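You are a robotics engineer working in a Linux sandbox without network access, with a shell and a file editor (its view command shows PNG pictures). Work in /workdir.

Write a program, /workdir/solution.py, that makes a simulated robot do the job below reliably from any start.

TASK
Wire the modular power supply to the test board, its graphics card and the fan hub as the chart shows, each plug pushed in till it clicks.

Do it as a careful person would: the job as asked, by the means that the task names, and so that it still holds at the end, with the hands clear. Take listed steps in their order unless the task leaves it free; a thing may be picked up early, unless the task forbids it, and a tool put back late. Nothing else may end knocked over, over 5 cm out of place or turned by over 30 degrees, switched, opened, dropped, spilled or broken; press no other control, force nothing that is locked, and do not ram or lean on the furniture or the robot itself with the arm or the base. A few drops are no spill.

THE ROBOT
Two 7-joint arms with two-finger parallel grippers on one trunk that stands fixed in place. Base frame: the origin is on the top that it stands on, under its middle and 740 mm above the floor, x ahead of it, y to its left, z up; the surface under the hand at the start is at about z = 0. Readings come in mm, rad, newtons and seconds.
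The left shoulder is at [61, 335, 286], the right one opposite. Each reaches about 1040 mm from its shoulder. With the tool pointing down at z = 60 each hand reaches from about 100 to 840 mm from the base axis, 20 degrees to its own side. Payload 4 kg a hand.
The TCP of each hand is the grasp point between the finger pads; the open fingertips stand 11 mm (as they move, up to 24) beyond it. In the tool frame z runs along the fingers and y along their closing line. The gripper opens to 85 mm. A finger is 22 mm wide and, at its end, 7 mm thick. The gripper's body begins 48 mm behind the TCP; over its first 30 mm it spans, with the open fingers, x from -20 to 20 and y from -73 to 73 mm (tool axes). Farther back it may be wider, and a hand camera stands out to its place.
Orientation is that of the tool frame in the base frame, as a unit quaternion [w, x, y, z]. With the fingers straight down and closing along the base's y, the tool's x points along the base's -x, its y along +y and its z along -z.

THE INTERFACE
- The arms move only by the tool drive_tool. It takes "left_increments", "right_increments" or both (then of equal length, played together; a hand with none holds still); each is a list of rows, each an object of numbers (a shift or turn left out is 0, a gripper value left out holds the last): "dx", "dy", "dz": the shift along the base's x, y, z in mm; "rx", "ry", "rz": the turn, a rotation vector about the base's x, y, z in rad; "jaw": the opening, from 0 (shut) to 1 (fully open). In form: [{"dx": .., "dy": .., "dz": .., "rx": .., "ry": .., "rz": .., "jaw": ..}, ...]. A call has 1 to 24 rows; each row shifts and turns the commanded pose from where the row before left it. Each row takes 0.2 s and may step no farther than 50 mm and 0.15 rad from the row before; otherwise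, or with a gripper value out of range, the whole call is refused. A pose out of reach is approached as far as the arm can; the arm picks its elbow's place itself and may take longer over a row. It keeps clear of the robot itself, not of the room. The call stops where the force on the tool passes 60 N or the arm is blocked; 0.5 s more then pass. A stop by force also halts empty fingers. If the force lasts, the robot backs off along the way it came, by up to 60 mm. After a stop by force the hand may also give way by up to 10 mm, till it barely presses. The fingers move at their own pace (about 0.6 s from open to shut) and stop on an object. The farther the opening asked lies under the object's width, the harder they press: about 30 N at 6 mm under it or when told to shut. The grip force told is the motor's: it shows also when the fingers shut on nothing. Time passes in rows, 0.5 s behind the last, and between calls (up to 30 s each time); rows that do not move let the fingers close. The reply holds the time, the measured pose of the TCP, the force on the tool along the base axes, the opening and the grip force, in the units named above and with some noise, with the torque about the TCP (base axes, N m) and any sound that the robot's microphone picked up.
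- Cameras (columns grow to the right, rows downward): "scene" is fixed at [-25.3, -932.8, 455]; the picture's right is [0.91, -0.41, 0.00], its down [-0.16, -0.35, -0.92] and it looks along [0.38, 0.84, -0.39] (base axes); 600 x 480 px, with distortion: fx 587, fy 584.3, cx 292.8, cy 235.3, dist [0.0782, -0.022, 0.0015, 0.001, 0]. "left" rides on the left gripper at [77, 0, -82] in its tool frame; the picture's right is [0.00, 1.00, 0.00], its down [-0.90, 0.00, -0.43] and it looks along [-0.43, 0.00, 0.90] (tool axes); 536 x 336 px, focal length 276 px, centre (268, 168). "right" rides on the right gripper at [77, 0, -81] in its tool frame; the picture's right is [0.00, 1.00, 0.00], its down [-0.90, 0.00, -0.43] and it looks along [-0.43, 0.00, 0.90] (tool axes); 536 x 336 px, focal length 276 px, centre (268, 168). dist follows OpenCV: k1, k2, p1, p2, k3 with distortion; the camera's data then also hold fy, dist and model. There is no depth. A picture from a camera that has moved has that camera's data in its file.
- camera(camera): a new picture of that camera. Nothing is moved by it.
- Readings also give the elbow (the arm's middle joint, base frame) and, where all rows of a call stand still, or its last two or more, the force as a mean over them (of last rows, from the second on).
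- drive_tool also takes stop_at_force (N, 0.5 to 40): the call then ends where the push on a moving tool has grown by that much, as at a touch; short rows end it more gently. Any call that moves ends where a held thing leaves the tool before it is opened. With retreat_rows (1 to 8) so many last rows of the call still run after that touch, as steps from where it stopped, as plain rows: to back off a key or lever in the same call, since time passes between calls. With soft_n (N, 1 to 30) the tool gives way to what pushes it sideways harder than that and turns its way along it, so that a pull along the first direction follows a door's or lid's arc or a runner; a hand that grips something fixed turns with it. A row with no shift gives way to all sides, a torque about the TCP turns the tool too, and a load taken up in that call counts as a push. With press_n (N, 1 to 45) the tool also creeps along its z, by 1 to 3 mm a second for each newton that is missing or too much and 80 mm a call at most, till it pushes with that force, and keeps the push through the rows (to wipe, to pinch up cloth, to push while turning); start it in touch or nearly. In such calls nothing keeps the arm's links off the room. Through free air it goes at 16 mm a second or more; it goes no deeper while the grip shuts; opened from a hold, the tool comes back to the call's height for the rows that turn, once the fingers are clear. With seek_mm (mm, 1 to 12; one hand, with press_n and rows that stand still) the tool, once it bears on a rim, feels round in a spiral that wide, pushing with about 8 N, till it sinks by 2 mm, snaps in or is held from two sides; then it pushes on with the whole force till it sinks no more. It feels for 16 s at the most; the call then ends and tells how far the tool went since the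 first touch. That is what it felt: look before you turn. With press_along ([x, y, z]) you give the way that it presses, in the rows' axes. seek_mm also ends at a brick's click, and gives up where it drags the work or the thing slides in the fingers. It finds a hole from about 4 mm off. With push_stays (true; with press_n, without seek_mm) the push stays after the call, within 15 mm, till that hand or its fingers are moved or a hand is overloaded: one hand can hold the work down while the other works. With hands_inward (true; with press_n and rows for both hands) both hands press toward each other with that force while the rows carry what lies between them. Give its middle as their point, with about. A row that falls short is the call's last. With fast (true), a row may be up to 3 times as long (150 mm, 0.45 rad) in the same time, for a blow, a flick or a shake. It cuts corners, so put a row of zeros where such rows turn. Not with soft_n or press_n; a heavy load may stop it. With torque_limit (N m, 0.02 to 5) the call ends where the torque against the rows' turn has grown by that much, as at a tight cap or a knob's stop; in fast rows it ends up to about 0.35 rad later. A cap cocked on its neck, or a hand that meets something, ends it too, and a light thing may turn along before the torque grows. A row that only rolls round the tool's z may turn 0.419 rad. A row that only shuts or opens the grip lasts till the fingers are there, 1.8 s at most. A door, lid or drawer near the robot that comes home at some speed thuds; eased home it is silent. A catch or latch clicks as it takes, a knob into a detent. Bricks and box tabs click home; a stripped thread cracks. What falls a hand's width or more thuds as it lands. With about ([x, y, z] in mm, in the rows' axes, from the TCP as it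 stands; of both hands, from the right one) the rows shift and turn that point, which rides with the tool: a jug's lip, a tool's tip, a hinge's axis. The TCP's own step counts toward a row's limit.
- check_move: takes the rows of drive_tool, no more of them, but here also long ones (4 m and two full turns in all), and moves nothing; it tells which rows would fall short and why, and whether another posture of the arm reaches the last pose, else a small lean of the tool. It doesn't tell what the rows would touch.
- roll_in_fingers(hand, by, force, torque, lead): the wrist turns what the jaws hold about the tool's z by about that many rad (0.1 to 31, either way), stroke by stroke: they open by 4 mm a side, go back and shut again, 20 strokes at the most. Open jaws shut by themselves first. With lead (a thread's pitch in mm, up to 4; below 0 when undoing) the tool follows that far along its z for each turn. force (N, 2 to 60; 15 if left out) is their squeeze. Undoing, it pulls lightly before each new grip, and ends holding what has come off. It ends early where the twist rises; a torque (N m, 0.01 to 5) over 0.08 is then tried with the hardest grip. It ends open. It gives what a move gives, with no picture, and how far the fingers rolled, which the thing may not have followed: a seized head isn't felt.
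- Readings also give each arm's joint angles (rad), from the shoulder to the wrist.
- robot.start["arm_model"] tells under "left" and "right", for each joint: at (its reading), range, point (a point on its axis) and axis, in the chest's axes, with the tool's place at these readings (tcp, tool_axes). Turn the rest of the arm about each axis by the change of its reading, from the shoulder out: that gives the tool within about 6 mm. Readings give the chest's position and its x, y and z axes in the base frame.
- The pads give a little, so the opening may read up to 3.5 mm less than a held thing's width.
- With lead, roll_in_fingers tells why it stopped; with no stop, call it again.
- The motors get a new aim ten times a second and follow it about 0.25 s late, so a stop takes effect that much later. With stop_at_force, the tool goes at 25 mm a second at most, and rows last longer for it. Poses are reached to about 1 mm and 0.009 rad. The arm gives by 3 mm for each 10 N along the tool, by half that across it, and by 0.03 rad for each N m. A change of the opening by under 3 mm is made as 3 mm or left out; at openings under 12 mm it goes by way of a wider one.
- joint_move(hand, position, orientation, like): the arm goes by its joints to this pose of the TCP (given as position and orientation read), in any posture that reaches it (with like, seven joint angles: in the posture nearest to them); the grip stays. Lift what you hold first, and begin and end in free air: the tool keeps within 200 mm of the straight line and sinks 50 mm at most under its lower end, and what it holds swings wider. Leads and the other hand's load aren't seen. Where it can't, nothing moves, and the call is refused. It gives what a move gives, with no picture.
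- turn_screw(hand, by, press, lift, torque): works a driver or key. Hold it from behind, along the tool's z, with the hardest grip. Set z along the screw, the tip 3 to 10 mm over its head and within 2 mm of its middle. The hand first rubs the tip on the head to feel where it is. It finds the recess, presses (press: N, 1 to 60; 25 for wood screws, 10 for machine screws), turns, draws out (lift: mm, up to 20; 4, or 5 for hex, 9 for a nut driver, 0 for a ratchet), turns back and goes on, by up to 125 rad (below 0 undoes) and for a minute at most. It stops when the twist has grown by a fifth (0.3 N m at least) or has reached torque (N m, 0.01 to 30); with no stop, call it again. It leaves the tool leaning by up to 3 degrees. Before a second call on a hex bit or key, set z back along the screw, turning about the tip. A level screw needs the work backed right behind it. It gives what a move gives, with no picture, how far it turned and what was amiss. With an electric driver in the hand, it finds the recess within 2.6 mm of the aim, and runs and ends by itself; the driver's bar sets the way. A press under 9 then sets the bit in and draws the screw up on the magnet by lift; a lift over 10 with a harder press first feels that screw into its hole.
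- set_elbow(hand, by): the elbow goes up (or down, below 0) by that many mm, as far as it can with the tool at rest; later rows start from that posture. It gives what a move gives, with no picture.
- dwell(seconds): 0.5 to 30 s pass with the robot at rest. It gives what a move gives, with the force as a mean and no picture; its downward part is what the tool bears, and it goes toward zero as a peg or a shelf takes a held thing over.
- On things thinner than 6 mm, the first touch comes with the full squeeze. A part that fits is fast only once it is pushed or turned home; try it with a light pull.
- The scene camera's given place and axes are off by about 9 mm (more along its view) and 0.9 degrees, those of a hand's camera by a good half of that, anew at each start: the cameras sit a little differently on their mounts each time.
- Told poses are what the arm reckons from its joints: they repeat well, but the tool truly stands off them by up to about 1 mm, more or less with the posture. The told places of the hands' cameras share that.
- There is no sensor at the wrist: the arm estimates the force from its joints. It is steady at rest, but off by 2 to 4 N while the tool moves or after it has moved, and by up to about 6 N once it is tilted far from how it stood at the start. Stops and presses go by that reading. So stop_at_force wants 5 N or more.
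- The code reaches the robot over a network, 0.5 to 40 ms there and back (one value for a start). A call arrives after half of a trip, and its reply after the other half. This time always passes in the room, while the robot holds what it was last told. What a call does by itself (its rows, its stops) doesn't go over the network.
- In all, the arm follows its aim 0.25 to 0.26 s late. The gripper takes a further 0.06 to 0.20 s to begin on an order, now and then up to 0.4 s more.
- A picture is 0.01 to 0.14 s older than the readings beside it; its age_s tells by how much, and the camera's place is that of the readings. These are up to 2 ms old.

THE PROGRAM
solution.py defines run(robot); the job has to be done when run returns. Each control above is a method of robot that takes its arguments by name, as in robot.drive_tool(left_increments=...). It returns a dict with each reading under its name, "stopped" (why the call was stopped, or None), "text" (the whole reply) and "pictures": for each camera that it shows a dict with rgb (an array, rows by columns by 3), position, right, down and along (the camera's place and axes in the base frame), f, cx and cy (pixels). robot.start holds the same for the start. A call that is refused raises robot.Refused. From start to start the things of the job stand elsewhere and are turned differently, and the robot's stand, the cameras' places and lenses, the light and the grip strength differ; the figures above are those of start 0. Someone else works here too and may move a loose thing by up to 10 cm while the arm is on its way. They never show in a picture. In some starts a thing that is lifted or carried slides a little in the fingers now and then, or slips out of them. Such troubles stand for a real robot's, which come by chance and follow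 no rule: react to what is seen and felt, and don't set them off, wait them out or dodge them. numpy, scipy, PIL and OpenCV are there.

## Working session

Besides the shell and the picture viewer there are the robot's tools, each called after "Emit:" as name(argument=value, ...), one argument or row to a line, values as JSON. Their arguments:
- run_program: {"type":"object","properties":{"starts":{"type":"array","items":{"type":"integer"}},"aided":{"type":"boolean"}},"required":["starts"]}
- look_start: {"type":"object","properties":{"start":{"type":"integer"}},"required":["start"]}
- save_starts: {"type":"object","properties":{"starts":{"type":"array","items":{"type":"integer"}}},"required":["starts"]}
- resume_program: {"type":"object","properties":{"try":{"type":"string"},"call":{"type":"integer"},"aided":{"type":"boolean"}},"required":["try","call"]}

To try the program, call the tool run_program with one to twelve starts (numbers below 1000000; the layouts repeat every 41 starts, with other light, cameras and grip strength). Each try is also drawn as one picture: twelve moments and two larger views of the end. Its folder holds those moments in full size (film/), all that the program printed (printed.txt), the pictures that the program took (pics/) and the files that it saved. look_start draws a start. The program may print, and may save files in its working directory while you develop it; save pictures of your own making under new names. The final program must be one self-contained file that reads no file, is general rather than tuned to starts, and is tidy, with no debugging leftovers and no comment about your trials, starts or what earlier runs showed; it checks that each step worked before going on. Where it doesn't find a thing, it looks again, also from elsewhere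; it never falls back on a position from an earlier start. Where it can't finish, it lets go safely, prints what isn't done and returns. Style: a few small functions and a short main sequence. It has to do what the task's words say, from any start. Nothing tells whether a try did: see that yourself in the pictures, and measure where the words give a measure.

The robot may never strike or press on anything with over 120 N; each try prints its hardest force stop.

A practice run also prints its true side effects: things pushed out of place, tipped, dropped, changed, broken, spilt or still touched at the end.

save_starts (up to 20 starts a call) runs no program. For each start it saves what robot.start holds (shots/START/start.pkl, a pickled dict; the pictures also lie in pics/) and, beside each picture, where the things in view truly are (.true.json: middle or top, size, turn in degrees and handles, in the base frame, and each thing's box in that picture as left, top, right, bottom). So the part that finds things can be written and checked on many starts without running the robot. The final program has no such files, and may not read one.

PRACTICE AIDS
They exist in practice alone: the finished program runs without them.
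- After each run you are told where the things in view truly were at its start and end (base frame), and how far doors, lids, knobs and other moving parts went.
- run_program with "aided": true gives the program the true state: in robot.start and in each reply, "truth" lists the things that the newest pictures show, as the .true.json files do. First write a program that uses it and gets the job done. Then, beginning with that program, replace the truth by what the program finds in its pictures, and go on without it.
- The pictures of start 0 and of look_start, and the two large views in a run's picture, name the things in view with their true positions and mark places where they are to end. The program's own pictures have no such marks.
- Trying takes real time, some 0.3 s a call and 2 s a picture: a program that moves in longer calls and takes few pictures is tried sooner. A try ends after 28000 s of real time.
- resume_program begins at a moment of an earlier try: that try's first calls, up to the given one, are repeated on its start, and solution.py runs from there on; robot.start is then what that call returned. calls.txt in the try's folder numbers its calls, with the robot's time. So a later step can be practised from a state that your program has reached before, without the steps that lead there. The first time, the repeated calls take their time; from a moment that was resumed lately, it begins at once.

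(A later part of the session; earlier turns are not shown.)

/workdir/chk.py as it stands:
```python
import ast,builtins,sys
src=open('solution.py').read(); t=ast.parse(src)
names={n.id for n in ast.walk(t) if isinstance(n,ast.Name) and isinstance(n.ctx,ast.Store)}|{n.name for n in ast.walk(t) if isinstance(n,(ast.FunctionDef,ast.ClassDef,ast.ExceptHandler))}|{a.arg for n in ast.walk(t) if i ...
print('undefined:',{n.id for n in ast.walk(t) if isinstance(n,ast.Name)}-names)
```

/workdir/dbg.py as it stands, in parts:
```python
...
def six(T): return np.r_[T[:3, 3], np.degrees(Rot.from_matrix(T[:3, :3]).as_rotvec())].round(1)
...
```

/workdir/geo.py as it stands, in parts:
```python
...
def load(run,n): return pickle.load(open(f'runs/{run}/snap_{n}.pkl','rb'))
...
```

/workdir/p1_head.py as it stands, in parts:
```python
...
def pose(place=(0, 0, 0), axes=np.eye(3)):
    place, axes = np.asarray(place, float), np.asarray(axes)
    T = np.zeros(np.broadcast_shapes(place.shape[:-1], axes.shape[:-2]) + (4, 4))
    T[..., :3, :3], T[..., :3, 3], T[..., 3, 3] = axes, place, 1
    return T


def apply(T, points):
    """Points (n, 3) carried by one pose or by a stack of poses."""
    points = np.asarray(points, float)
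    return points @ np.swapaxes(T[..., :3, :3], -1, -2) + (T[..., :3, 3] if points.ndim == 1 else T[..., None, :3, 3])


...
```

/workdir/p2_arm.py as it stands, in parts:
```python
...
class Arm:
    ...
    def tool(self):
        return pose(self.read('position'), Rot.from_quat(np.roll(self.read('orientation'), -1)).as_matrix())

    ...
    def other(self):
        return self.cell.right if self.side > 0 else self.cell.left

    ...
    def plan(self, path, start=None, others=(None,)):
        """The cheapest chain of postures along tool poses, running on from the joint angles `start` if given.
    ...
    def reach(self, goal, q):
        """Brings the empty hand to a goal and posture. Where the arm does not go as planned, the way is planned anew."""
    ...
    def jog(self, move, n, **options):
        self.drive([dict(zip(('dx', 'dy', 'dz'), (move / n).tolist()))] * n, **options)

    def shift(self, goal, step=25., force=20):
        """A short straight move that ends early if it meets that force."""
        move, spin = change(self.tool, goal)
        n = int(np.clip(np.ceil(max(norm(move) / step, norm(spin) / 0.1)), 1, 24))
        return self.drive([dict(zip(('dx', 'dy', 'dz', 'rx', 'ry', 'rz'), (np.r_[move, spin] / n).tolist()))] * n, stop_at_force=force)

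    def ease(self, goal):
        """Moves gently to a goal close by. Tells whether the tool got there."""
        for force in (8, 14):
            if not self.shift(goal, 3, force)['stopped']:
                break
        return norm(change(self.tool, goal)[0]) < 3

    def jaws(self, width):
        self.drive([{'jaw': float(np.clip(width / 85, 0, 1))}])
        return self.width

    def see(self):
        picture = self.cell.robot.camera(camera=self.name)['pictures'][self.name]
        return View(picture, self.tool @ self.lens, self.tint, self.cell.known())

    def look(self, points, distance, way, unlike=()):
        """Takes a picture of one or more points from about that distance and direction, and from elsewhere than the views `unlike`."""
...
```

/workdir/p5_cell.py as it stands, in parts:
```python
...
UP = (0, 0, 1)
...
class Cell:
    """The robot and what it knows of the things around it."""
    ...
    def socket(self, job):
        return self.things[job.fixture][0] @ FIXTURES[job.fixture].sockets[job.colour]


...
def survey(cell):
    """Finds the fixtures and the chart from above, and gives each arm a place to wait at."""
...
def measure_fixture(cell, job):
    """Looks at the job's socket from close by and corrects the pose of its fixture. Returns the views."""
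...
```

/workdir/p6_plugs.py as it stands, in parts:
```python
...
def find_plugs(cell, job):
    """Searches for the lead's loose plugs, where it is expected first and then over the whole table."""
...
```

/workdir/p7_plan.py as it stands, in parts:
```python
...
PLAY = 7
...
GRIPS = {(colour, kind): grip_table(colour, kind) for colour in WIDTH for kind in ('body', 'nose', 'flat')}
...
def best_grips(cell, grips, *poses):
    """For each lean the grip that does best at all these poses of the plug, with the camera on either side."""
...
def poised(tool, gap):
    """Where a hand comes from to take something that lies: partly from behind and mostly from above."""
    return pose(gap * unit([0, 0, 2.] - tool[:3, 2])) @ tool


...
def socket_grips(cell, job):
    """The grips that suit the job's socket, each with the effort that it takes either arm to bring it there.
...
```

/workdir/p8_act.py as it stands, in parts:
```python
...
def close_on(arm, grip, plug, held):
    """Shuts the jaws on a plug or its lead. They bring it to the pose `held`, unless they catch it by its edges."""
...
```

View /workdir/v/a.png

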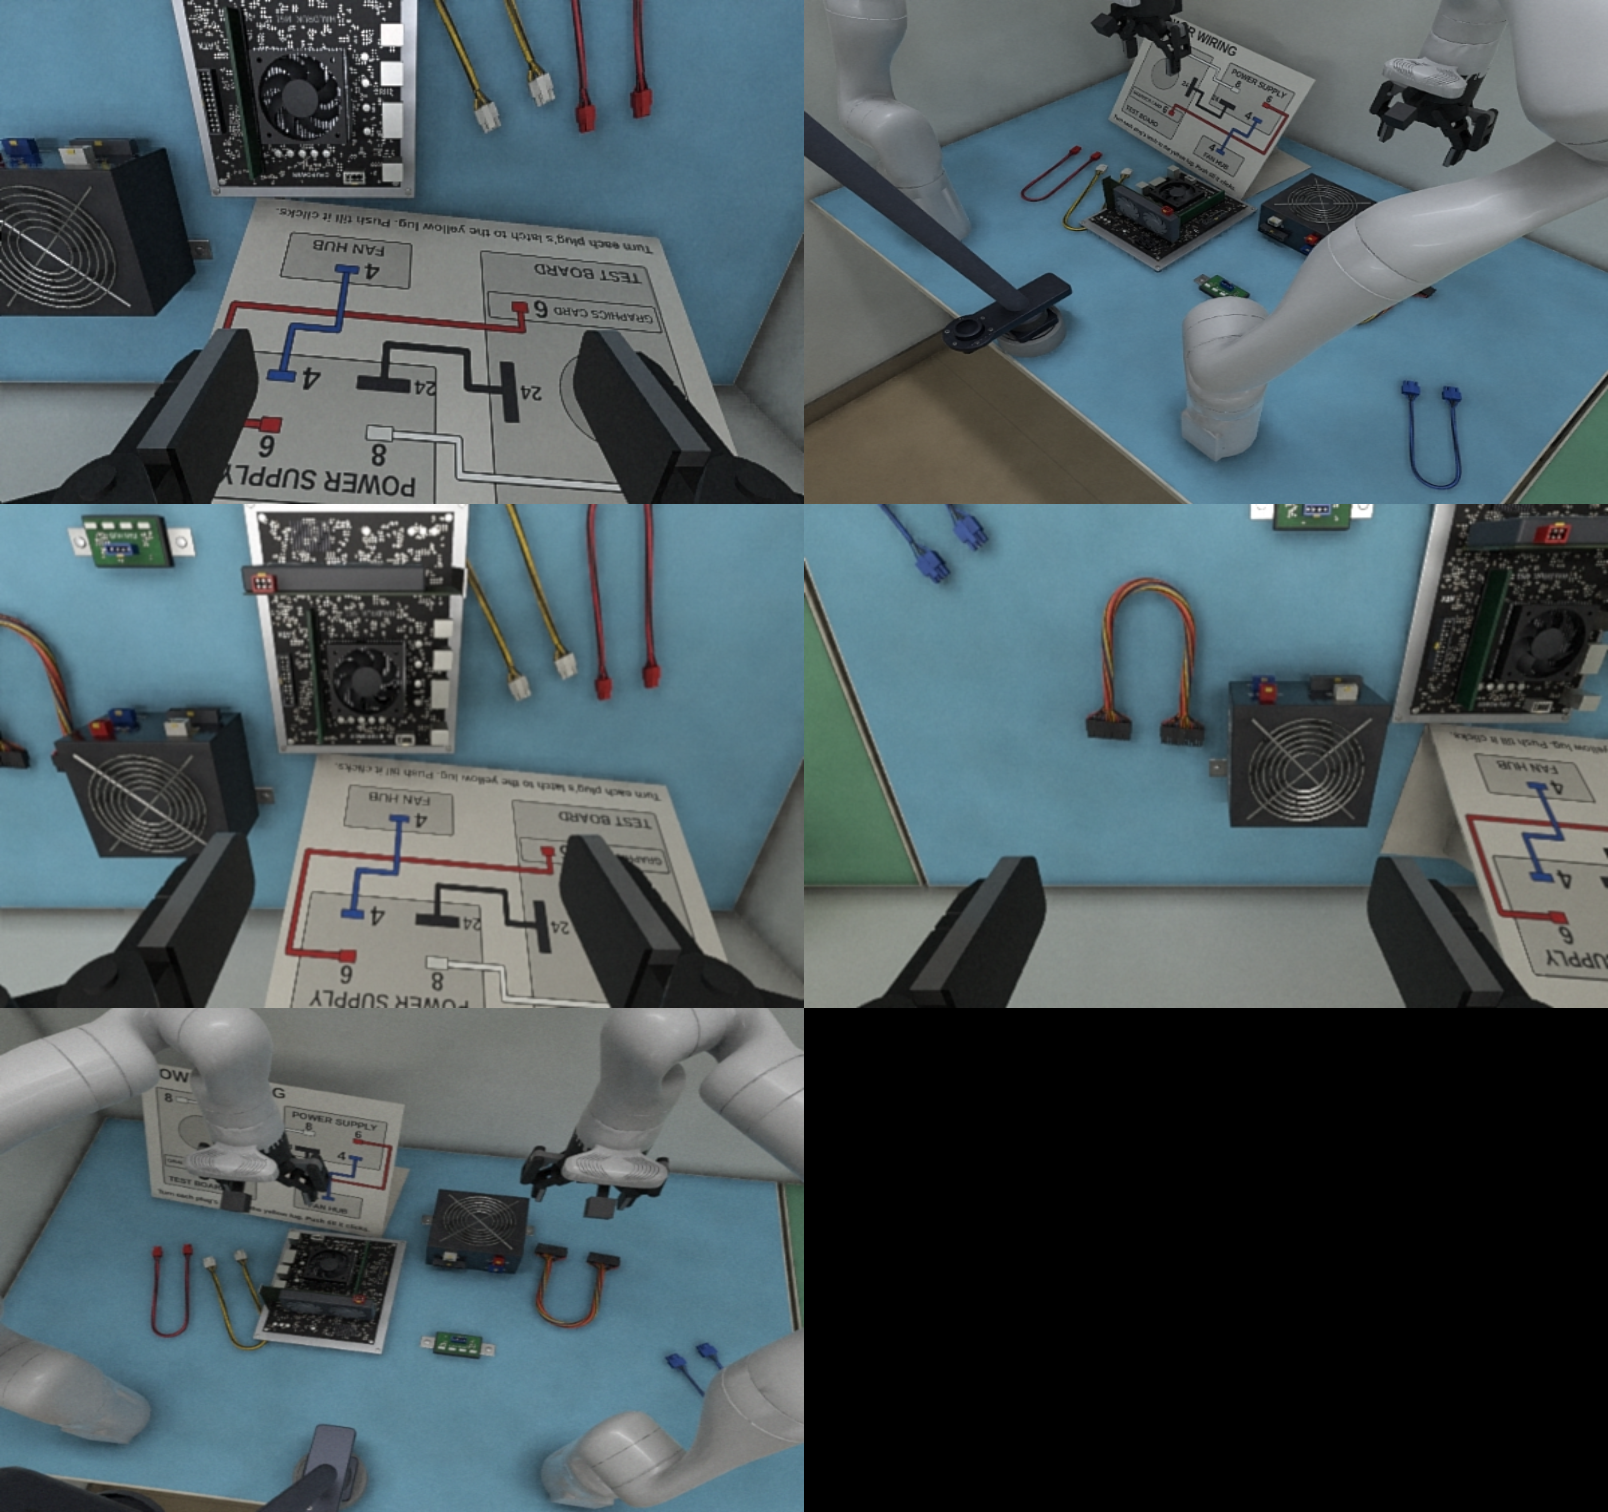

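```bash
cd /workdir && python3 -c "
import json
d=json.load(open('shots/1/pics/000_scene.true.json'))
for t in (d if isinstance(d,list) else d.get('things',d)): print(t)
"; grep -E "^ JOB white|plug white" runs/032_start83/log.txt | cut -c1-110 | head -70
```

```text
{'name': 'twenty-four-pin power lead', 'centre': [401.0, -305.0, 6.0], 'corners': [[478.0, -269.0, 6.0], [351.0, -273.0, 6.0], [346.0, -327.0, 6.0], [470.0, -355.0, 6.0]], 'top_z': 6.0, 'box': [412, 289, 443, 310]}
{'name': 'black twenty-four-pin plug', 'centre': [499.0, -271.0, 7.0], 'size': [52.0, 14.0, 37.0], 'yaw': -96.0, 'tilt': 90, 'foot_top_z': [0.0, 14.0]}
{'name': 'black twenty-four-pin plug', 'centre': [490.0, -357.0, 7.0], 'size': [52.0, 14.0, 37.0], 'yaw': -96.0, 'tilt': 90, 'foot_top_z': [0.0, 14.0], 'box': [454, 273, 472, 284]}
{'name': 'eight-pin power lead', 'centre': [292.0, 207.0, 4.0], 'corners': [[387.0, 228.0, 6.0], [363.0, 274.0, 5.0], [214.0, 183.0, 5.0], [228.0, 156.0, 3.0]], 'top_z': 6.0, 'box': [192, 166, 239, 220]}
{'name': 'white eight-pin plug', 'centre': [382.0, 283.0, 7.0], 'size': [19.0, 14.0, 37.0], 'yaw': -62.0, 'tilt': 90, 'foot_top_z': [0.0, 14.0], 'box': [218, 156, 226, 167]}
{'name': 'white eight-pin plug', 'centre': [406.0, 237.0, 7.0], 'size': [19.0, 14.0, 37.0], 'yaw': -62.0, 'tilt': 89, 'foot_top_z': [0.0, 14.0], 'box': [236, 160, 245, 171]}
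{'name': 'six-pin power lead', 'centre': [296.0, 325.0, 4.0], 'corners': [[386.0, 324.0, 5.0], [373.0, 373.0, 5.0], [221.0, 320.0, 3.0], [229.0, 291.0, 3.0]], 'top_z': 5.0, 'box': [161, 147, 214, 192]}
{'name': 'red six-pin plug', 'centre': [393.0, 378.0, 7.0], 'size': [15.0, 14.0, 37.0], 'yaw': -74.0, 'tilt': 90, 'foot_top_z': [0.0, 14.0], 'box': [197, 138, 207, 149]}
{'name': 'red six-pin plug', 'centre': [406.0, 330.0, 7.0], 'size': [15.0, 14.0, 37.0], 'yaw': -74.0, 'tilt': 90, 'foot_top_z': [0.0, 14.0], 'box': [213, 144, 222, 155]}
{'name': 'four-pin power lead', 'centre': [227.0, -545.0, 3.0], 'corners': [[301.0, -529.0, 5.0], [272.0, -484.0, 5.0], [169.0, -564.0, 3.0], [186.0, -590.0, 3.0]], 'top_z': 5.0, 'box': [451, 382, 491, 467]}
{'name': 'blue four-pin plug', 'centre': [289.0, -472.0, 7.0], 'size': [23.0, 14.0, 37.0], 'yaw': -57.0, 'tilt': 90, 'foot_top_z': [0.0, 14.0], 'box': [446, 362, 460, 384]}
{'name': 'blue four-pin plug', 'centre': [318.0, -518.0, 7.0], 'size': [23.0, 14.0, 37.0], 'yaw': -57.0, 'tilt': 90, 'foot_top_z': [0.0, 14.0], 'box': [476, 367, 491, 390]}
{'name': 'wiring chart', 'centre': [607.0, 213.0, 133.0], 'size': [420.0, 193.0, 265.0], 'yaw': -96.0, 'tilt': 0, 'foot_top_z': [0.0, 265.0], 'box': [227, 14, 383, 191]}
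 JOB white test board 0
  plug white [413.1 241.6   5.5] [28 -2  1] -0.1 0.36 0.86 | truth-est [ 0.5 -0.7 -0. ] yaw 28.0 tilt 89 z [0.
  plug white [388.9 287.3   5.1] [29  0  0] 0.4 0.36 0.86 | truth-est [ 0.7 -0.5  0.1] yaw 28.0 tilt 90 z [0.0
 JOB white test board 1
  plug white [410.8 246.2   5.2] [29 -1  1] -0.3 0.4 0.86 | truth-est [-0.1  0.1  0.1] yaw 29.0 tilt 89 z [0.0
  plug white [389.3 287.5   5.5] [27 -1  1] -0.4 0.4 0.85 | truth-est [ 0.3 -0.6 -0.1] yaw 28.0 tilt 90 z [0.0
 JOB white test board 2
  plug white [388.5 287.6   5.2] [29  0 -1] -0.1 0.39 0.89 | truth-est [ 0.5  0.5 -0. ] yaw 28.0 tilt 90 z [0.
  plug white [388.3 287.7   8.7] [ 29   0 179] -2.7 0.31 0.9 | truth-est [ 0.6 -0.4 -0.1] yaw 28.0 tilt 90 z [
  plug white [385.3 278.2  33.7] [  37   14 -165] 0.0 0.21 0.47 | truth-est [15.2 -0.1 25.1] yaw 28.0 tilt 90 
 JOB white test board 3
  plug white [394.  267.7   5.2] [45  0 -1] 0.3 0.4 0.83 | truth-est [ 0.5  0.1 -0. ] yaw 44.0 tilt 90 z [0.0,
  plug white [436.  236.8   7.9] [21 -1 17] 0.4 0.39 0.89 | truth-est [ 0.9 -0.3  0.7] yaw 20.0 tilt 89 z [0.0
 JOB white test board 4
  plug white [394.7 267.5   5.5] [44 -2 -1] 0.2 0.39 0.85 | truth-est [ 0.2  0.7 -0. ] yaw 44.0 tilt 90 z [0.0
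  plug white [431.5 253.    8.7] [29 -2 23] 0.6 0.42 0.91 | truth-est [ 0.4  0.7 -0.3] yaw 28.0 tilt 89 z [0.0
 JOB white test board 5
  plug white [392.1 270.7   5.3] [48  0 -1] -0.3 0.43 0.82 | truth-est [-0.2 -0.1 -0.1] yaw 46.0 tilt 90 z [0.
  plug white [421.6 273.9   8.5] [36 -2 22] -0.2 0.42 0.9 | truth-est [ 0.  -0.2  0.2] yaw 35.0 tilt 87 z [0.0
 JOB white test board 6
  plug white [390.6 271.1   5.1] [46  1  0] 0.8 0.41 0.84 | truth-est [ 0.4 -0.2  0. ] yaw 47.0 tilt 90 z [0.0
  plug white [422.3 273.2   8.1] [34 -1 19] 0.9 0.42 0.91 | truth-est [ 0.7 -0.1  0.4] yaw 32.0 tilt 87 z [-1.
 JOB white test board 7
  plug white [389.5 272.4   5.2] [48  1 -1] 0.2 0.39 0.82 | truth-est [ 0.4 -0.3 -0.1] yaw 47.0 tilt 90 z [0.0
  plug white [419.3 276.6   8.3] [38  0 23] 0.6 0.4 0.92 | truth-est [0.4 0.6 0.9] yaw 37.0 tilt 87 z [0.0, 21
 JOB white test board 8
  plug white [389.5 272.9   5.6] [48 -2  0] -0.0 0.34 0.84 | truth-est [ 0.  -0.5 -0. ] yaw 49.0 tilt 90 z [0.
  plug white [433.9 246.8   7.8] [23 -1 17] 0.1 0.35 0.87 | truth-est [0.  0.2 0.6] yaw 23.0 tilt 89 z [0.0, 1
 JOB white test board 9
  plug white [403.4 256.8   5.4] [36 -1 -1] -0.0 0.41 0.83 | truth-est [ 0.1  0.5 -0. ] yaw 35.0 tilt 90 z [0.
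  plug white [433.1 244.9   8.5] [27 -4 18] -0.3 0.42 0.89 | truth-est [0.8 0.4 0.2] yaw 26.0 tilt 90 z [0.0, 
 JOB white power supply 0
  plug white [401.7 258.5   5.3] [37 -1  0] 0.6 0.41 0.81 | truth-est [ 0.2 -0.3  0.1] yaw 37.0 tilt 90 z [0.0
  plug white [431.2 254.1   7.3] [25  3 15] 0.9 0.38 0.87 | truth-est [ 0.5 -0.   0.6] yaw 23.0 tilt 84 z [-1.
 JOB white power supply 1
  plug white [430.8 250.2   7.8] [29  3 19] 0.5 0.4 0.9 | truth-est [0.7 0.3 0.1] yaw 27.0 tilt 86 z [-1.0, 21
  plug white [386.4 275.6   5.2] [50 -1 -1] 0.1 0.41 0.83 | truth-est [ 0.3 -0.2  0. ] yaw 49.0 tilt 90 z [0.0
 JOB white power supply 2
  plug white [431.  248.6   8. ] [30  3 21] 1.0 0.4 0.92 | truth-est [ 0.3  0.  -0.2] yaw 27.0 tilt 87 z [-1.0
  plug white [395.5 266.2   5. ] [42  1  0] 0.8 0.39 0.82 | truth-est [ 1.2 -0.2  0.1] yaw 41.0 tilt 90 z [0.0
 JOB white power supply 3
  plug white [390.4 271.8   5.3] [43  1  2] 0.6 0.41 0.79 | truth-est [ 0.9 -0.4 -0.2] yaw 44.0 tilt 90 z [0.0
  plug white [418.7 277.1   8.7] [40  1 27] 1.2 0.41 0.89 | truth-est [0.5 0.1 0.5] yaw 38.0 tilt 86 z [-1.0, 
 JOB white power supply 4
  plug white [390.7 271.9   5.6] [45 -1 -2] -0.2 0.43 0.86 | truth-est [ 0.7 -0.1 -0.2] yaw 44.0 tilt 90 z [0.
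  plug white [422.3 273.1   7.6] [35  2 17] 0.3 0.39 0.85 | truth-est [ 0.1 -0.7  0.6] yaw 32.0 tilt 84 z [-1.
 JOB white power supply 5
  plug white [392.4 269.3   6. ] [41  2  6] 0.3 0.29 0.39 | truth-est [ 0.5 -1.1 -0.9] yaw 43.0 tilt 87 z [0.0
  plug white [413.9 289.6  16.2] [32 -5 -1] 0.0 0.38 0.89 | truth-est [ 0.7 -0.2  0.7] yaw 32.0 tilt 91 z [11.
 JOB white power supply 6
  plug white [392.8 269.5   5.3] [44  0  2] 0.4 0.36 0.68 | truth-est [ 0.1 -0.6 -0.1] yaw 44.0 tilt 88 z [0.0
  plug white [424.1 270.3   5.9] [26  7  6] 2.6 0.38 0.82 | truth-est [-0.  -0.4  2.3] yaw 25.0 tilt 80 z [0.0
 JOB white power supply 7
  plug white [389.5 273.1   5. ] [45  2  0] 0.1 0.35 0.44 | truth-est [ 0.5 -0.3 -0. ] yaw 46.0 tilt 87 z [0.0
  plug white [407.8 298.9  10.1] [39  4  1] 0.0 0.4 0.87 | truth-est [ 1.  -0.2  0.5] yaw 39.0 tilt 83 z [4.0,
 JOB white power supply 8
  plug white [390.7 271.4   6.2] [47 -2 -4] -0.9 0.38 0.59 | truth-est [ 0.3 -0.4  0.3] yaw 47.0 tilt 88 z [0.
  plug white [409.9 297.6  11. ] [36  2  2] 0.0 0.39 0.82 | truth-est [ 0.6 -1.   0.9] yaw 35.0 tilt 85 z [5.0
 JOB white power supply 9
  plug white [390.9 271.3   5. ] [45  2  0] 0.9 0.42 0.83 | truth-est [ 0.1 -0.3 -0.1] yaw 45.0 tilt 87 z [0.0
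  plug white [406.1 302.2   5.2] [41  0 -1] 0.7 0.43 0.86 | truth-est [0.8 0.1 0. ] yaw 41.0 tilt 88 z [0.0, 1
```

```bash
cd /workdir && cat > t70.py <<'E'
import json,cv2,numpy as np
tiles=[]
for s in range(40):
    best=None
    for cam in ('left','scene','right'):
        d=json.load(open(f'shots/{s}/pics/000_{cam}.true.json')); d=d if isinstance(d,list) else d['things']
        c=json.load(open(f'shots/{s}/pics/000_{cam}.json'))
        for t in d:
            if t['name']=='eight-pin power lead':
                P=np.array(t['corners']); L=P
                R=np.array([c['right'],c['down'],c['along']]); q=(P-c['position'])@R.T
                f=c.get('f',c.get('fx')); uv=q[:,:2]/q[:,2:]*f+[c['cx'],c['cy']]
                im=cv2.imread(f'shots/{s}/pics/000_{cam}.png')
                ins=((uv>0)&(uv<[im.shape[1],im.shape[0]])).all(1).sum()
                sc=ins*1000+np.ptp(uv,axis=0).max()
                if best is None or sc>best[0]: best=(sc,im,uv,cam)
    if best is None: tiles.append(np.zeros((240,240,3),np.uint8)); continue
    _,im,uv,cam=best; m=uv.mean(0); h=max(np.ptp(uv,axis=0).max()/2+25,50)
    M=np.array([[120/h,0,120-m[0]*120/h],[0,120/h,120-m[1]*120/h]])
    t=cv2.warpAffine(im,M,(240,240),flags=cv2.INTER_CUBIC); t=(255*(t/255.)**.7).astype(np.uint8)
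    cv2.putText(t,f'{s}',(3,16),0,.6,(0,255,255),2); tiles.append(t)
cv2.imwrite('v/a.png',np.vstack([np.hstack(tiles[i:i+8]) for i in range(0,40,8)]))
E
python3 t70.py
```

```text
(no output)
```

View /workdir/v/a.png

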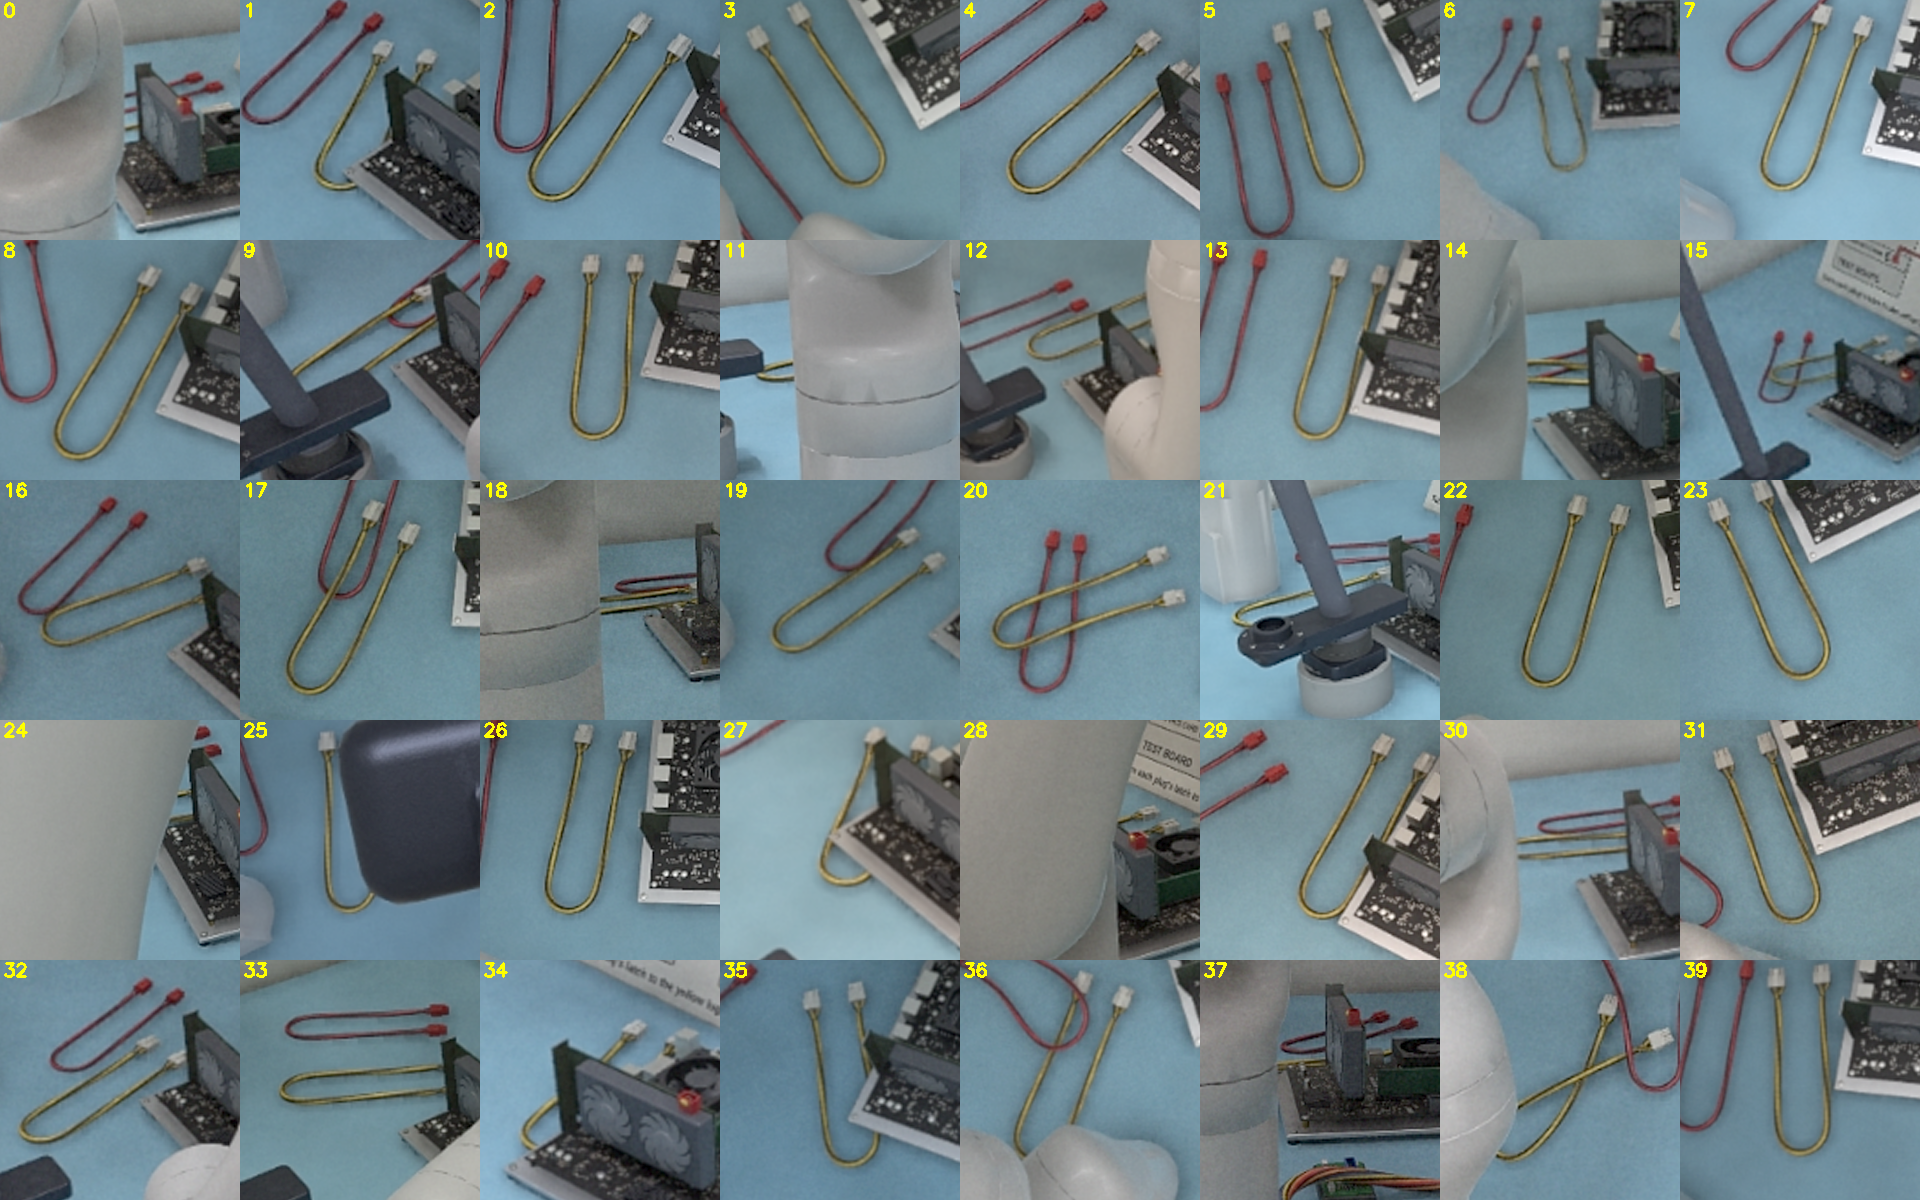

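```bash
cd /workdir && cat > t71.py <<'E'
import json,cv2,numpy as np
tiles=[]
for s in (1,27,35,34,29,13,37,18,24,31,4,15):
    cam='scene'
    d=json.load(open(f'shots/{s}/pics/000_{cam}.true.json')); d=d if isinstance(d,list) else d['things']
    c=json.load(open(f'shots/{s}/pics/000_{cam}.json'))
    t=[t for t in d if t['name']=='eight-pin power lead'][0]
    P=np.array(t['corners']); print(s,P.tolist())
    p=P[P[:,0].argsort()[:2]].mean(0)+[30,-40,0]
    R=np.array([c['right'],c['down'],c['along']]); q=(p-c['position'])@R.T
    f=c.get('f',c.get('fx')); m=q[:2]/q[2]*f+[c['cx'],c['cy']]
    im=cv2.imread(f'shots/{s}/pics/000_{cam}.png'); h=100*f/q[2]
    M=np.array([[220/h,0,220-m[0]*220/h],[0,220/h,220-m[1]*220/h]])
    t=cv2.warpAffine(im,M,(440,440),flags=cv2.INTER_CUBIC); t=(255*(t/255.)**.6).astype(np.uint8)
    cv2.putText(t,f'{s}',(3,16),0,.6,(0,255,255),2); tiles.append(t)
cv2.imwrite('v/a.png',np.vstack([np.hstack(tiles[i:i+4]) for i in range(0,12,4)]))
E
python3 t71.py
```

```text
1 [[387.0, 228.0, 6.0], [363.0, 274.0, 5.0], [214.0, 183.0, 5.0], [228.0, 156.0, 3.0]]
27 [[370.0, 194.0, 5.0], [342.0, 238.0, 5.0], [200.0, 136.0, 5.0], [217.0, 109.0, 4.0]]
35 [[358.0, 219.0, 6.0], [330.0, 262.0, 5.0], [188.0, 161.0, 4.0], [205.0, 134.0, 4.0]]
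34 [[456.0, 238.0, 6.0], [446.0, 289.0, 5.0], [277.0, 244.0, 5.0], [283.0, 214.0, 3.0]]
29 [[412.0, 183.0, 5.0], [410.0, 235.0, 5.0], [236.0, 218.0, 4.0], [237.0, 187.0, 4.0]]
13 [[379.0, 188.0, 5.0], [377.0, 240.0, 5.0], [203.0, 223.0, 4.0], [204.0, 192.0, 4.0]]
37 [[309.0, 205.0, 5.0], [284.0, 250.0, 5.0], [126.0, 206.0, 6.0], [137.0, 170.0, 16.0]]
18 [[297.0, 273.0, 5.0], [122.0, 276.0, 4.0], [120.0, 245.0, 4.0], [293.0, 221.0, 5.0]]
24 [[308.0, 242.0, 5.0], [134.0, 258.0, 4.0], [129.0, 227.0, 4.0], [300.0, 190.0, 5.0]]
31 [[303.0, 235.0, 5.0], [303.0, 287.0, 5.0], [128.0, 277.0, 4.0], [128.0, 246.0, 4.0]]
4 [[322.0, 239.0, 5.0], [148.0, 251.0, 4.0], [144.0, 220.0, 4.0], [316.0, 188.0, 5.0]]
15 [[437.0, 242.0, 5.0], [268.0, 288.0, 12.0], [260.0, 250.0, 12.0], [416.0, 195.0, 5.0]]
```

View /workdir/v/a.png

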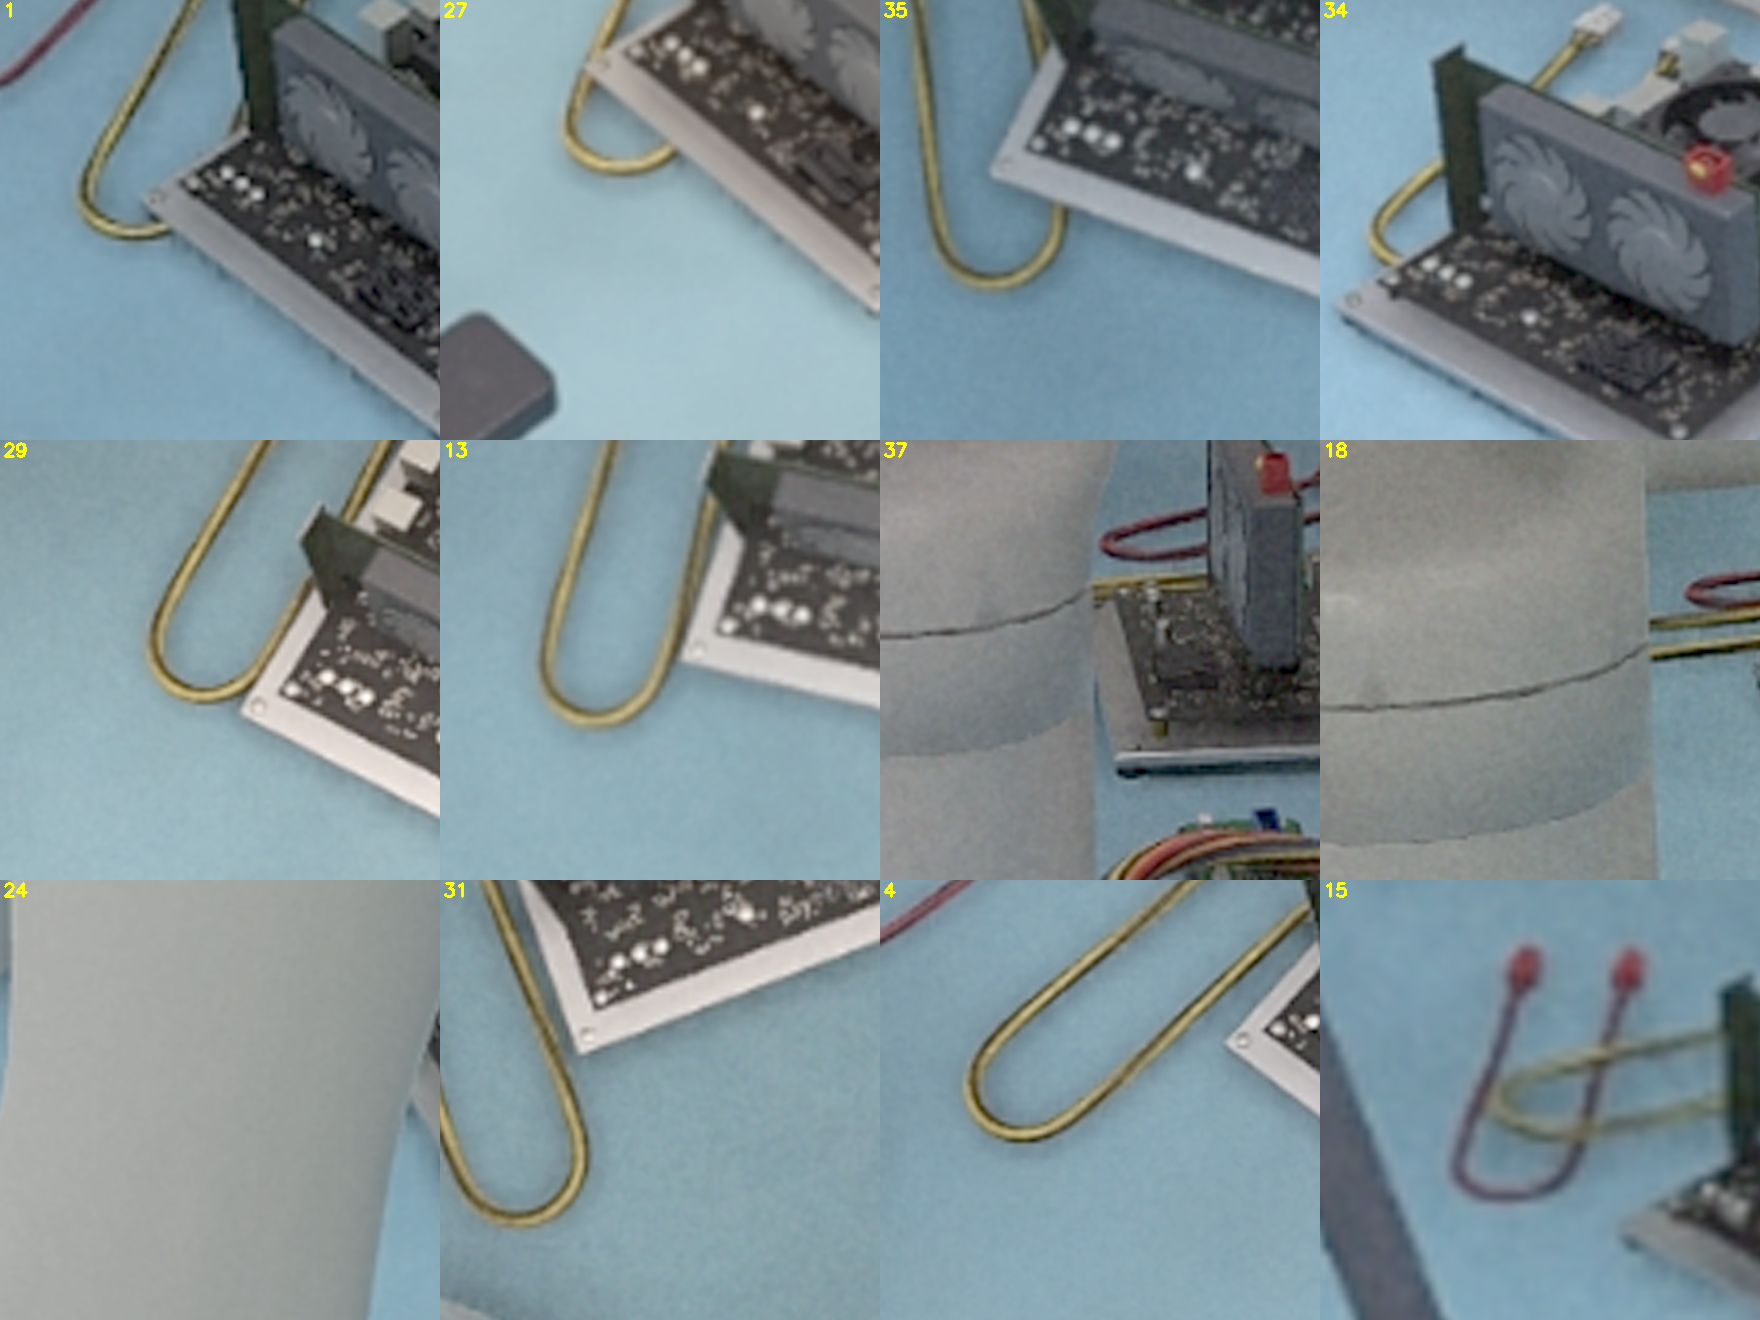

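```bash
cd /workdir && cat mkx.py y0.py b.sh && cat > x1.py <<'E'

def run(robot):
    cell = Cell(robot)
    survey(cell)
    home = np.array([330., 300, 0])
    job = Record(colour='white', fixture='test board', home=home, near=home, tried=[], attempts=1, vain_searches=0, since=0, anchor=None)
    job.views = measure_fixture(cell, job); job.socket = cell.socket(job); job.takes = socket_grips(cell, job)
    B = cell.things['test board'][0]
    arm = cell.left
    for way in ((-1, 0.5, 0.45), (-0.2, 1, 0.45)):
        with suppress(Trouble):
            arm.look(apply(B, [-115., 95, 4]), 150, way)
    plugs, views = find_plugs(cell, job)
    P = min(plugs, key=lambda P: (inv(B) @ P)[1, 3])
    print('inner', six(inv(B) @ P))
    arm.look(apply(B, [-60., 130, 4]), 300, UP)
    grips = best_grips(cell, GRIPS['white', 'body'], P)
    opts = [(g.cost + arm.plan([poised(P @ g.pose, 60), P @ g.pose], None, [arm.other.rest])[0], k) for k, g in enumerate(grips)]
    grip = grips[min(opts)[1]]; print('grip', grip.lean, min(opts))
    arm.jaws(grip.width + 2 * PLAY)
    arm.reach(poised(P @ grip.pose, 60), arm.plan([poised(P @ grip.pose, 60), P @ grip.pose], None, [arm.other.rest])[1][0])
    arm.shift(poised(P @ grip.pose, 15)); arm.ease(P @ grip.pose)
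    close_on(arm, grip, P, P)
    arm.shift(pose([0, 0, 14]) @ arm.tool, 5)
    arm.see()
    for k in range(12):
        arm.jog(4 * P[:3, 0], 2, stop_at_force=12)
        if norm(arm.force) > 24 or arm.width < 12: break
    arm.see()
E
./b.sh x1.py && python3 chk.py
```

```text
"""mkx.py RUN SNAP body.py -> xr.py : embeds the state of a snap"""
import sys,pickle,base64
s=pickle.load(open(f'runs/{sys.argv[1]}/snap_{int(sys.argv[2]):03d}.pkl','rb'))
open('xr.py','w').write(f"\nimport base64, pickle\nSTATE = pickle.loads(base64.b64decode({base64.b64encode(pickle.dumps(s['state']))!r}))\n"+open(sys.argv[3]).read())
def tr(cell, arm, job, tag):
    cell.robot.camera(camera=arm.name)
    ts = [t for t in LOG.truth if t['name'].startswith(job.colour) and 'plug' in t['name']]
    t = min(ts, key=lambda t: norm(job.socket[:3, 3] - t['centre']))
    print(tag, *(apply(inv(job.socket), np.array(t['centre'], float)) + [8.8 + 9.5, 0, -1.8]).round(1)[[0, 2]], t['tilt'], 'e', *((inv(job.socket) @ arm.plug)[[0, 2], 3] + [9.5, 0]).round(1), 'F', *(arm.force @ job.socket[:3, :3]).round()[[0, 2]], int(clicked(job, arm)))
def rows(way, n): return [dict(zip(('dx', 'dy', 'dz'), (way / n).tolist()))] * n
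./mk.sh p1_head.py p2_arm.py p3_vision.py p4_things.py p5_cell.py p6_plugs.py p7_plan.py p8_act.py "$@" dbg.py
undefined: set()
```

Emit:
run_program(
  starts=[83,68,76],
  aided=true,
)

```text
start 83: the program ran to its end; ended at 154 s after 95 calls; force stops 0; side effects: wire cpu plug b is still touched; picture: runs/033_start83/film.png
truly, at the start (base frame, mm): twenty-four-pin power lead middle [401.0, -305.0, 6.0]; black twenty-four-pin plug middle [499.0, -271.0, 7.0], turned -96.0 degrees; black twenty-four-pin plug middle [490.0, -357.0, 7.0], turned -96.0 degrees; eight-pin power lead middle [292.0, 207.0, 4.0]; white eight-pin plug middle [382.0, 283.0, 7.0], turned -62.0 degrees; white eight-pin plug middle [406.0, 237.0, 7.0], turned -62.0 degrees; six-pin power lead middle [296.0, 325.0, 4.0]; red six-pin plug middle [393.0, 378.0, 7.0], turned -74.0 degrees; red six-pin plug middle [406.0, 330.0, 7.0], turned -74.0 degrees; four-pin power lead middle [227.0, -545.0, 3.0]; blue four-pin plug middle [289.0, -472.0, 7.0], turned -57.0 degrees; blue four-pin plug middle [318.0, -518.0, 7.0], turned -57.0 degrees; wiring chart middle [607.0, 213.0, 133.0], turned -96.0 degrees
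truly, at the end (base frame, mm): twenty-four-pin power lead middle [401.0, -305.0, 6.0]; black twenty-four-pin plug middle [499.0, -271.0, 7.0], turned -96.0 degrees; black twenty-four-pin plug middle [490.0, -357.0, 7.0], turned -96.0 degrees; eight-pin power lead middle [292.0, 207.0, 6.0]; white eight-pin plug middle [382.0, 283.0, 7.0], turned -62.0 degrees; white eight-pin plug middle [410.0, 239.0, 17.0], turned -63.0 degrees; six-pin power lead middle [296.0, 325.0, 4.0]; red six-pin plug middle [393.0, 378.0, 7.0], turned -74.0 degrees; red six-pin plug middle [406.0, 330.0, 7.0], turned -74.0 degrees; four-pin power lead middle [227.0, -545.0, 3.0]; blue four-pin plug middle [289.0, -472.0, 7.0], turned -57.0 degrees; blue four-pin plug middle [318.0, -518.0, 7.0], turned -57.0 degrees; wiring chart middle [607.0, 213.0, 133.0], turned -96.0 degrees
0 ok; 0 pops; inner [ 53.1 170.2   5.2   0.9   1. ; grip 0 (6.4806838008189995, 1)

start 68: the program ran to its end; ended at 159 s after 95 calls; force stops 0; side effects: wire cpu plug b is still touched; picture: runs/033_start68/film.png
truly, at the start (base frame, mm): twenty-four-pin power lead middle [291.0, -289.0, 6.0]; black twenty-four-pin plug middle [350.0, -204.0, 7.0], turned -60.0 degrees; black twenty-four-pin plug middle [394.0, -279.0, 7.0], turned -60.0 degrees; eight-pin power lead middle [277.0, 166.0, 4.0]; white eight-pin plug middle [359.0, 249.0, 7.0], turned -57.0 degrees; white eight-pin plug middle [387.0, 205.0, 7.0], turned -58.0 degrees; six-pin power lead middle [295.0, 376.0, 4.0]; red six-pin plug middle [401.0, 401.0, 7.0], turned -90.0 degrees; red six-pin plug middle [402.0, 351.0, 7.0], turned -90.0 degrees; four-pin power lead middle [386.0, -338.0, 3.0]; blue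 four-pin plug middle [475.0, -297.0, 7.0], turned -86.0 degrees; blue four-pin plug middle [479.0, -351.0, 7.0], turned -86.0 degrees; wiring chart middle [598.0, 235.0, 133.0], turned -91.0 degrees
truly, at the end (base frame, mm): twenty-four-pin power lead middle [291.0, -289.0, 6.0]; black twenty-four-pin plug middle [350.0, -204.0, 7.0], turned -60.0 degrees; black twenty-four-pin plug middle [394.0, -279.0, 7.0], turned -60.0 degrees; eight-pin power lead middle [277.0, 166.0, 4.0]; white eight-pin plug middle [359.0, 249.0, 7.0], turned -57.0 degrees; white eight-pin plug middle [390.0, 208.0, 16.0], turned -59.0 degrees; six-pin power lead middle [295.0, 376.0, 4.0]; red six-pin plug middle [401.0, 401.0, 7.0], turned -90.0 degrees; red six-pin plug middle [402.0, 351.0, 7.0], turned -90.0 degrees; four-pin power lead middle [386.0, -338.0, 3.0]; blue four-pin plug middle [475.0, -297.0, 7.0], turned -86.0 degrees; blue four-pin plug middle [479.0, -351.0, 7.0], turned -86.0 degrees; wiring chart middle [598.0, 235.0, 133.0], turned -91.0 degrees
0 ok; 0 pops; inner [ 34.8 138.    5.2   0.5  -0.3; grip -10 (9.328215197718752, 1)

start 76: the program ran to its end; ended at 151 s after 93 calls; force stops 0; side effects: wire cpu plug b is still touched; picture: runs/033_start76/film.png
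truly, at the start (base frame, mm): twenty-four-pin power lead middle [241.0, -326.0, 6.0]; black twenty-four-pin plug middle [336.0, -284.0, 7.0], turned -90.0 degrees; black twenty-four-pin plug middle [335.0, -370.0, 7.0], turned -90.0 degrees; eight-pin power lead middle [264.0, 190.0, 4.0]; white eight-pin plug middle [347.0, 273.0, 7.0], turned -58.0 degrees; white eight-pin plug middle [375.0, 229.0, 7.0], turned -58.0 degrees; six-pin power lead middle [261.0, 429.0, 4.0]; red six-pin plug middle [370.0, 414.0, 7.0], turned -111.0 degrees; four-pin power lead middle [367.0, -465.0, 3.0]; blue four-pin plug middle [443.0, -408.0, 7.0], turned -70.0 degrees; blue four-pin plug middle [462.0, -459.0, 7.0], turned -70.0 degrees; wiring chart middle [640.0, 208.0, 133.0], turned -87.0 degrees
truly, at the end (base frame, mm): twenty-four-pin power lead middle [241.0, -326.0, 6.0]; black twenty-four-pin plug middle [336.0, -284.0, 7.0], turned -90.0 degrees; black twenty-four-pin plug middle [335.0, -370.0, 7.0], turned -90.0 degrees; eight-pin power lead middle [264.0, 190.0, 5.0]; white eight-pin plug middle [347.0, 273.0, 7.0], turned -58.0 degrees; white eight-pin plug middle [380.0, 232.0, 17.0], turned -59.0 degrees; six-pin power lead middle [261.0, 429.0, 4.0]; red six-pin plug middle [370.0, 414.0, 7.0], turned -111.0 degrees; red six-pin plug middle [352.0, 367.0, 7.0], turned -111.0 degrees; four-pin power lead middle [367.0, -465.0, 3.0]; blue four-pin plug middle [443.0, -408.0, 7.0], turned -70.0 degrees; blue four-pin plug middle [462.0, -459.0, 7.0], turned -70.0 degrees; wiring chart middle [640.0, 208.0, 133.0], turned -87.0 degrees
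0 ok; 0 pops; inner [ 19.4 161.7   5.   -0.2   0.8; grip -10 (7.1203933582285615, 5)
```

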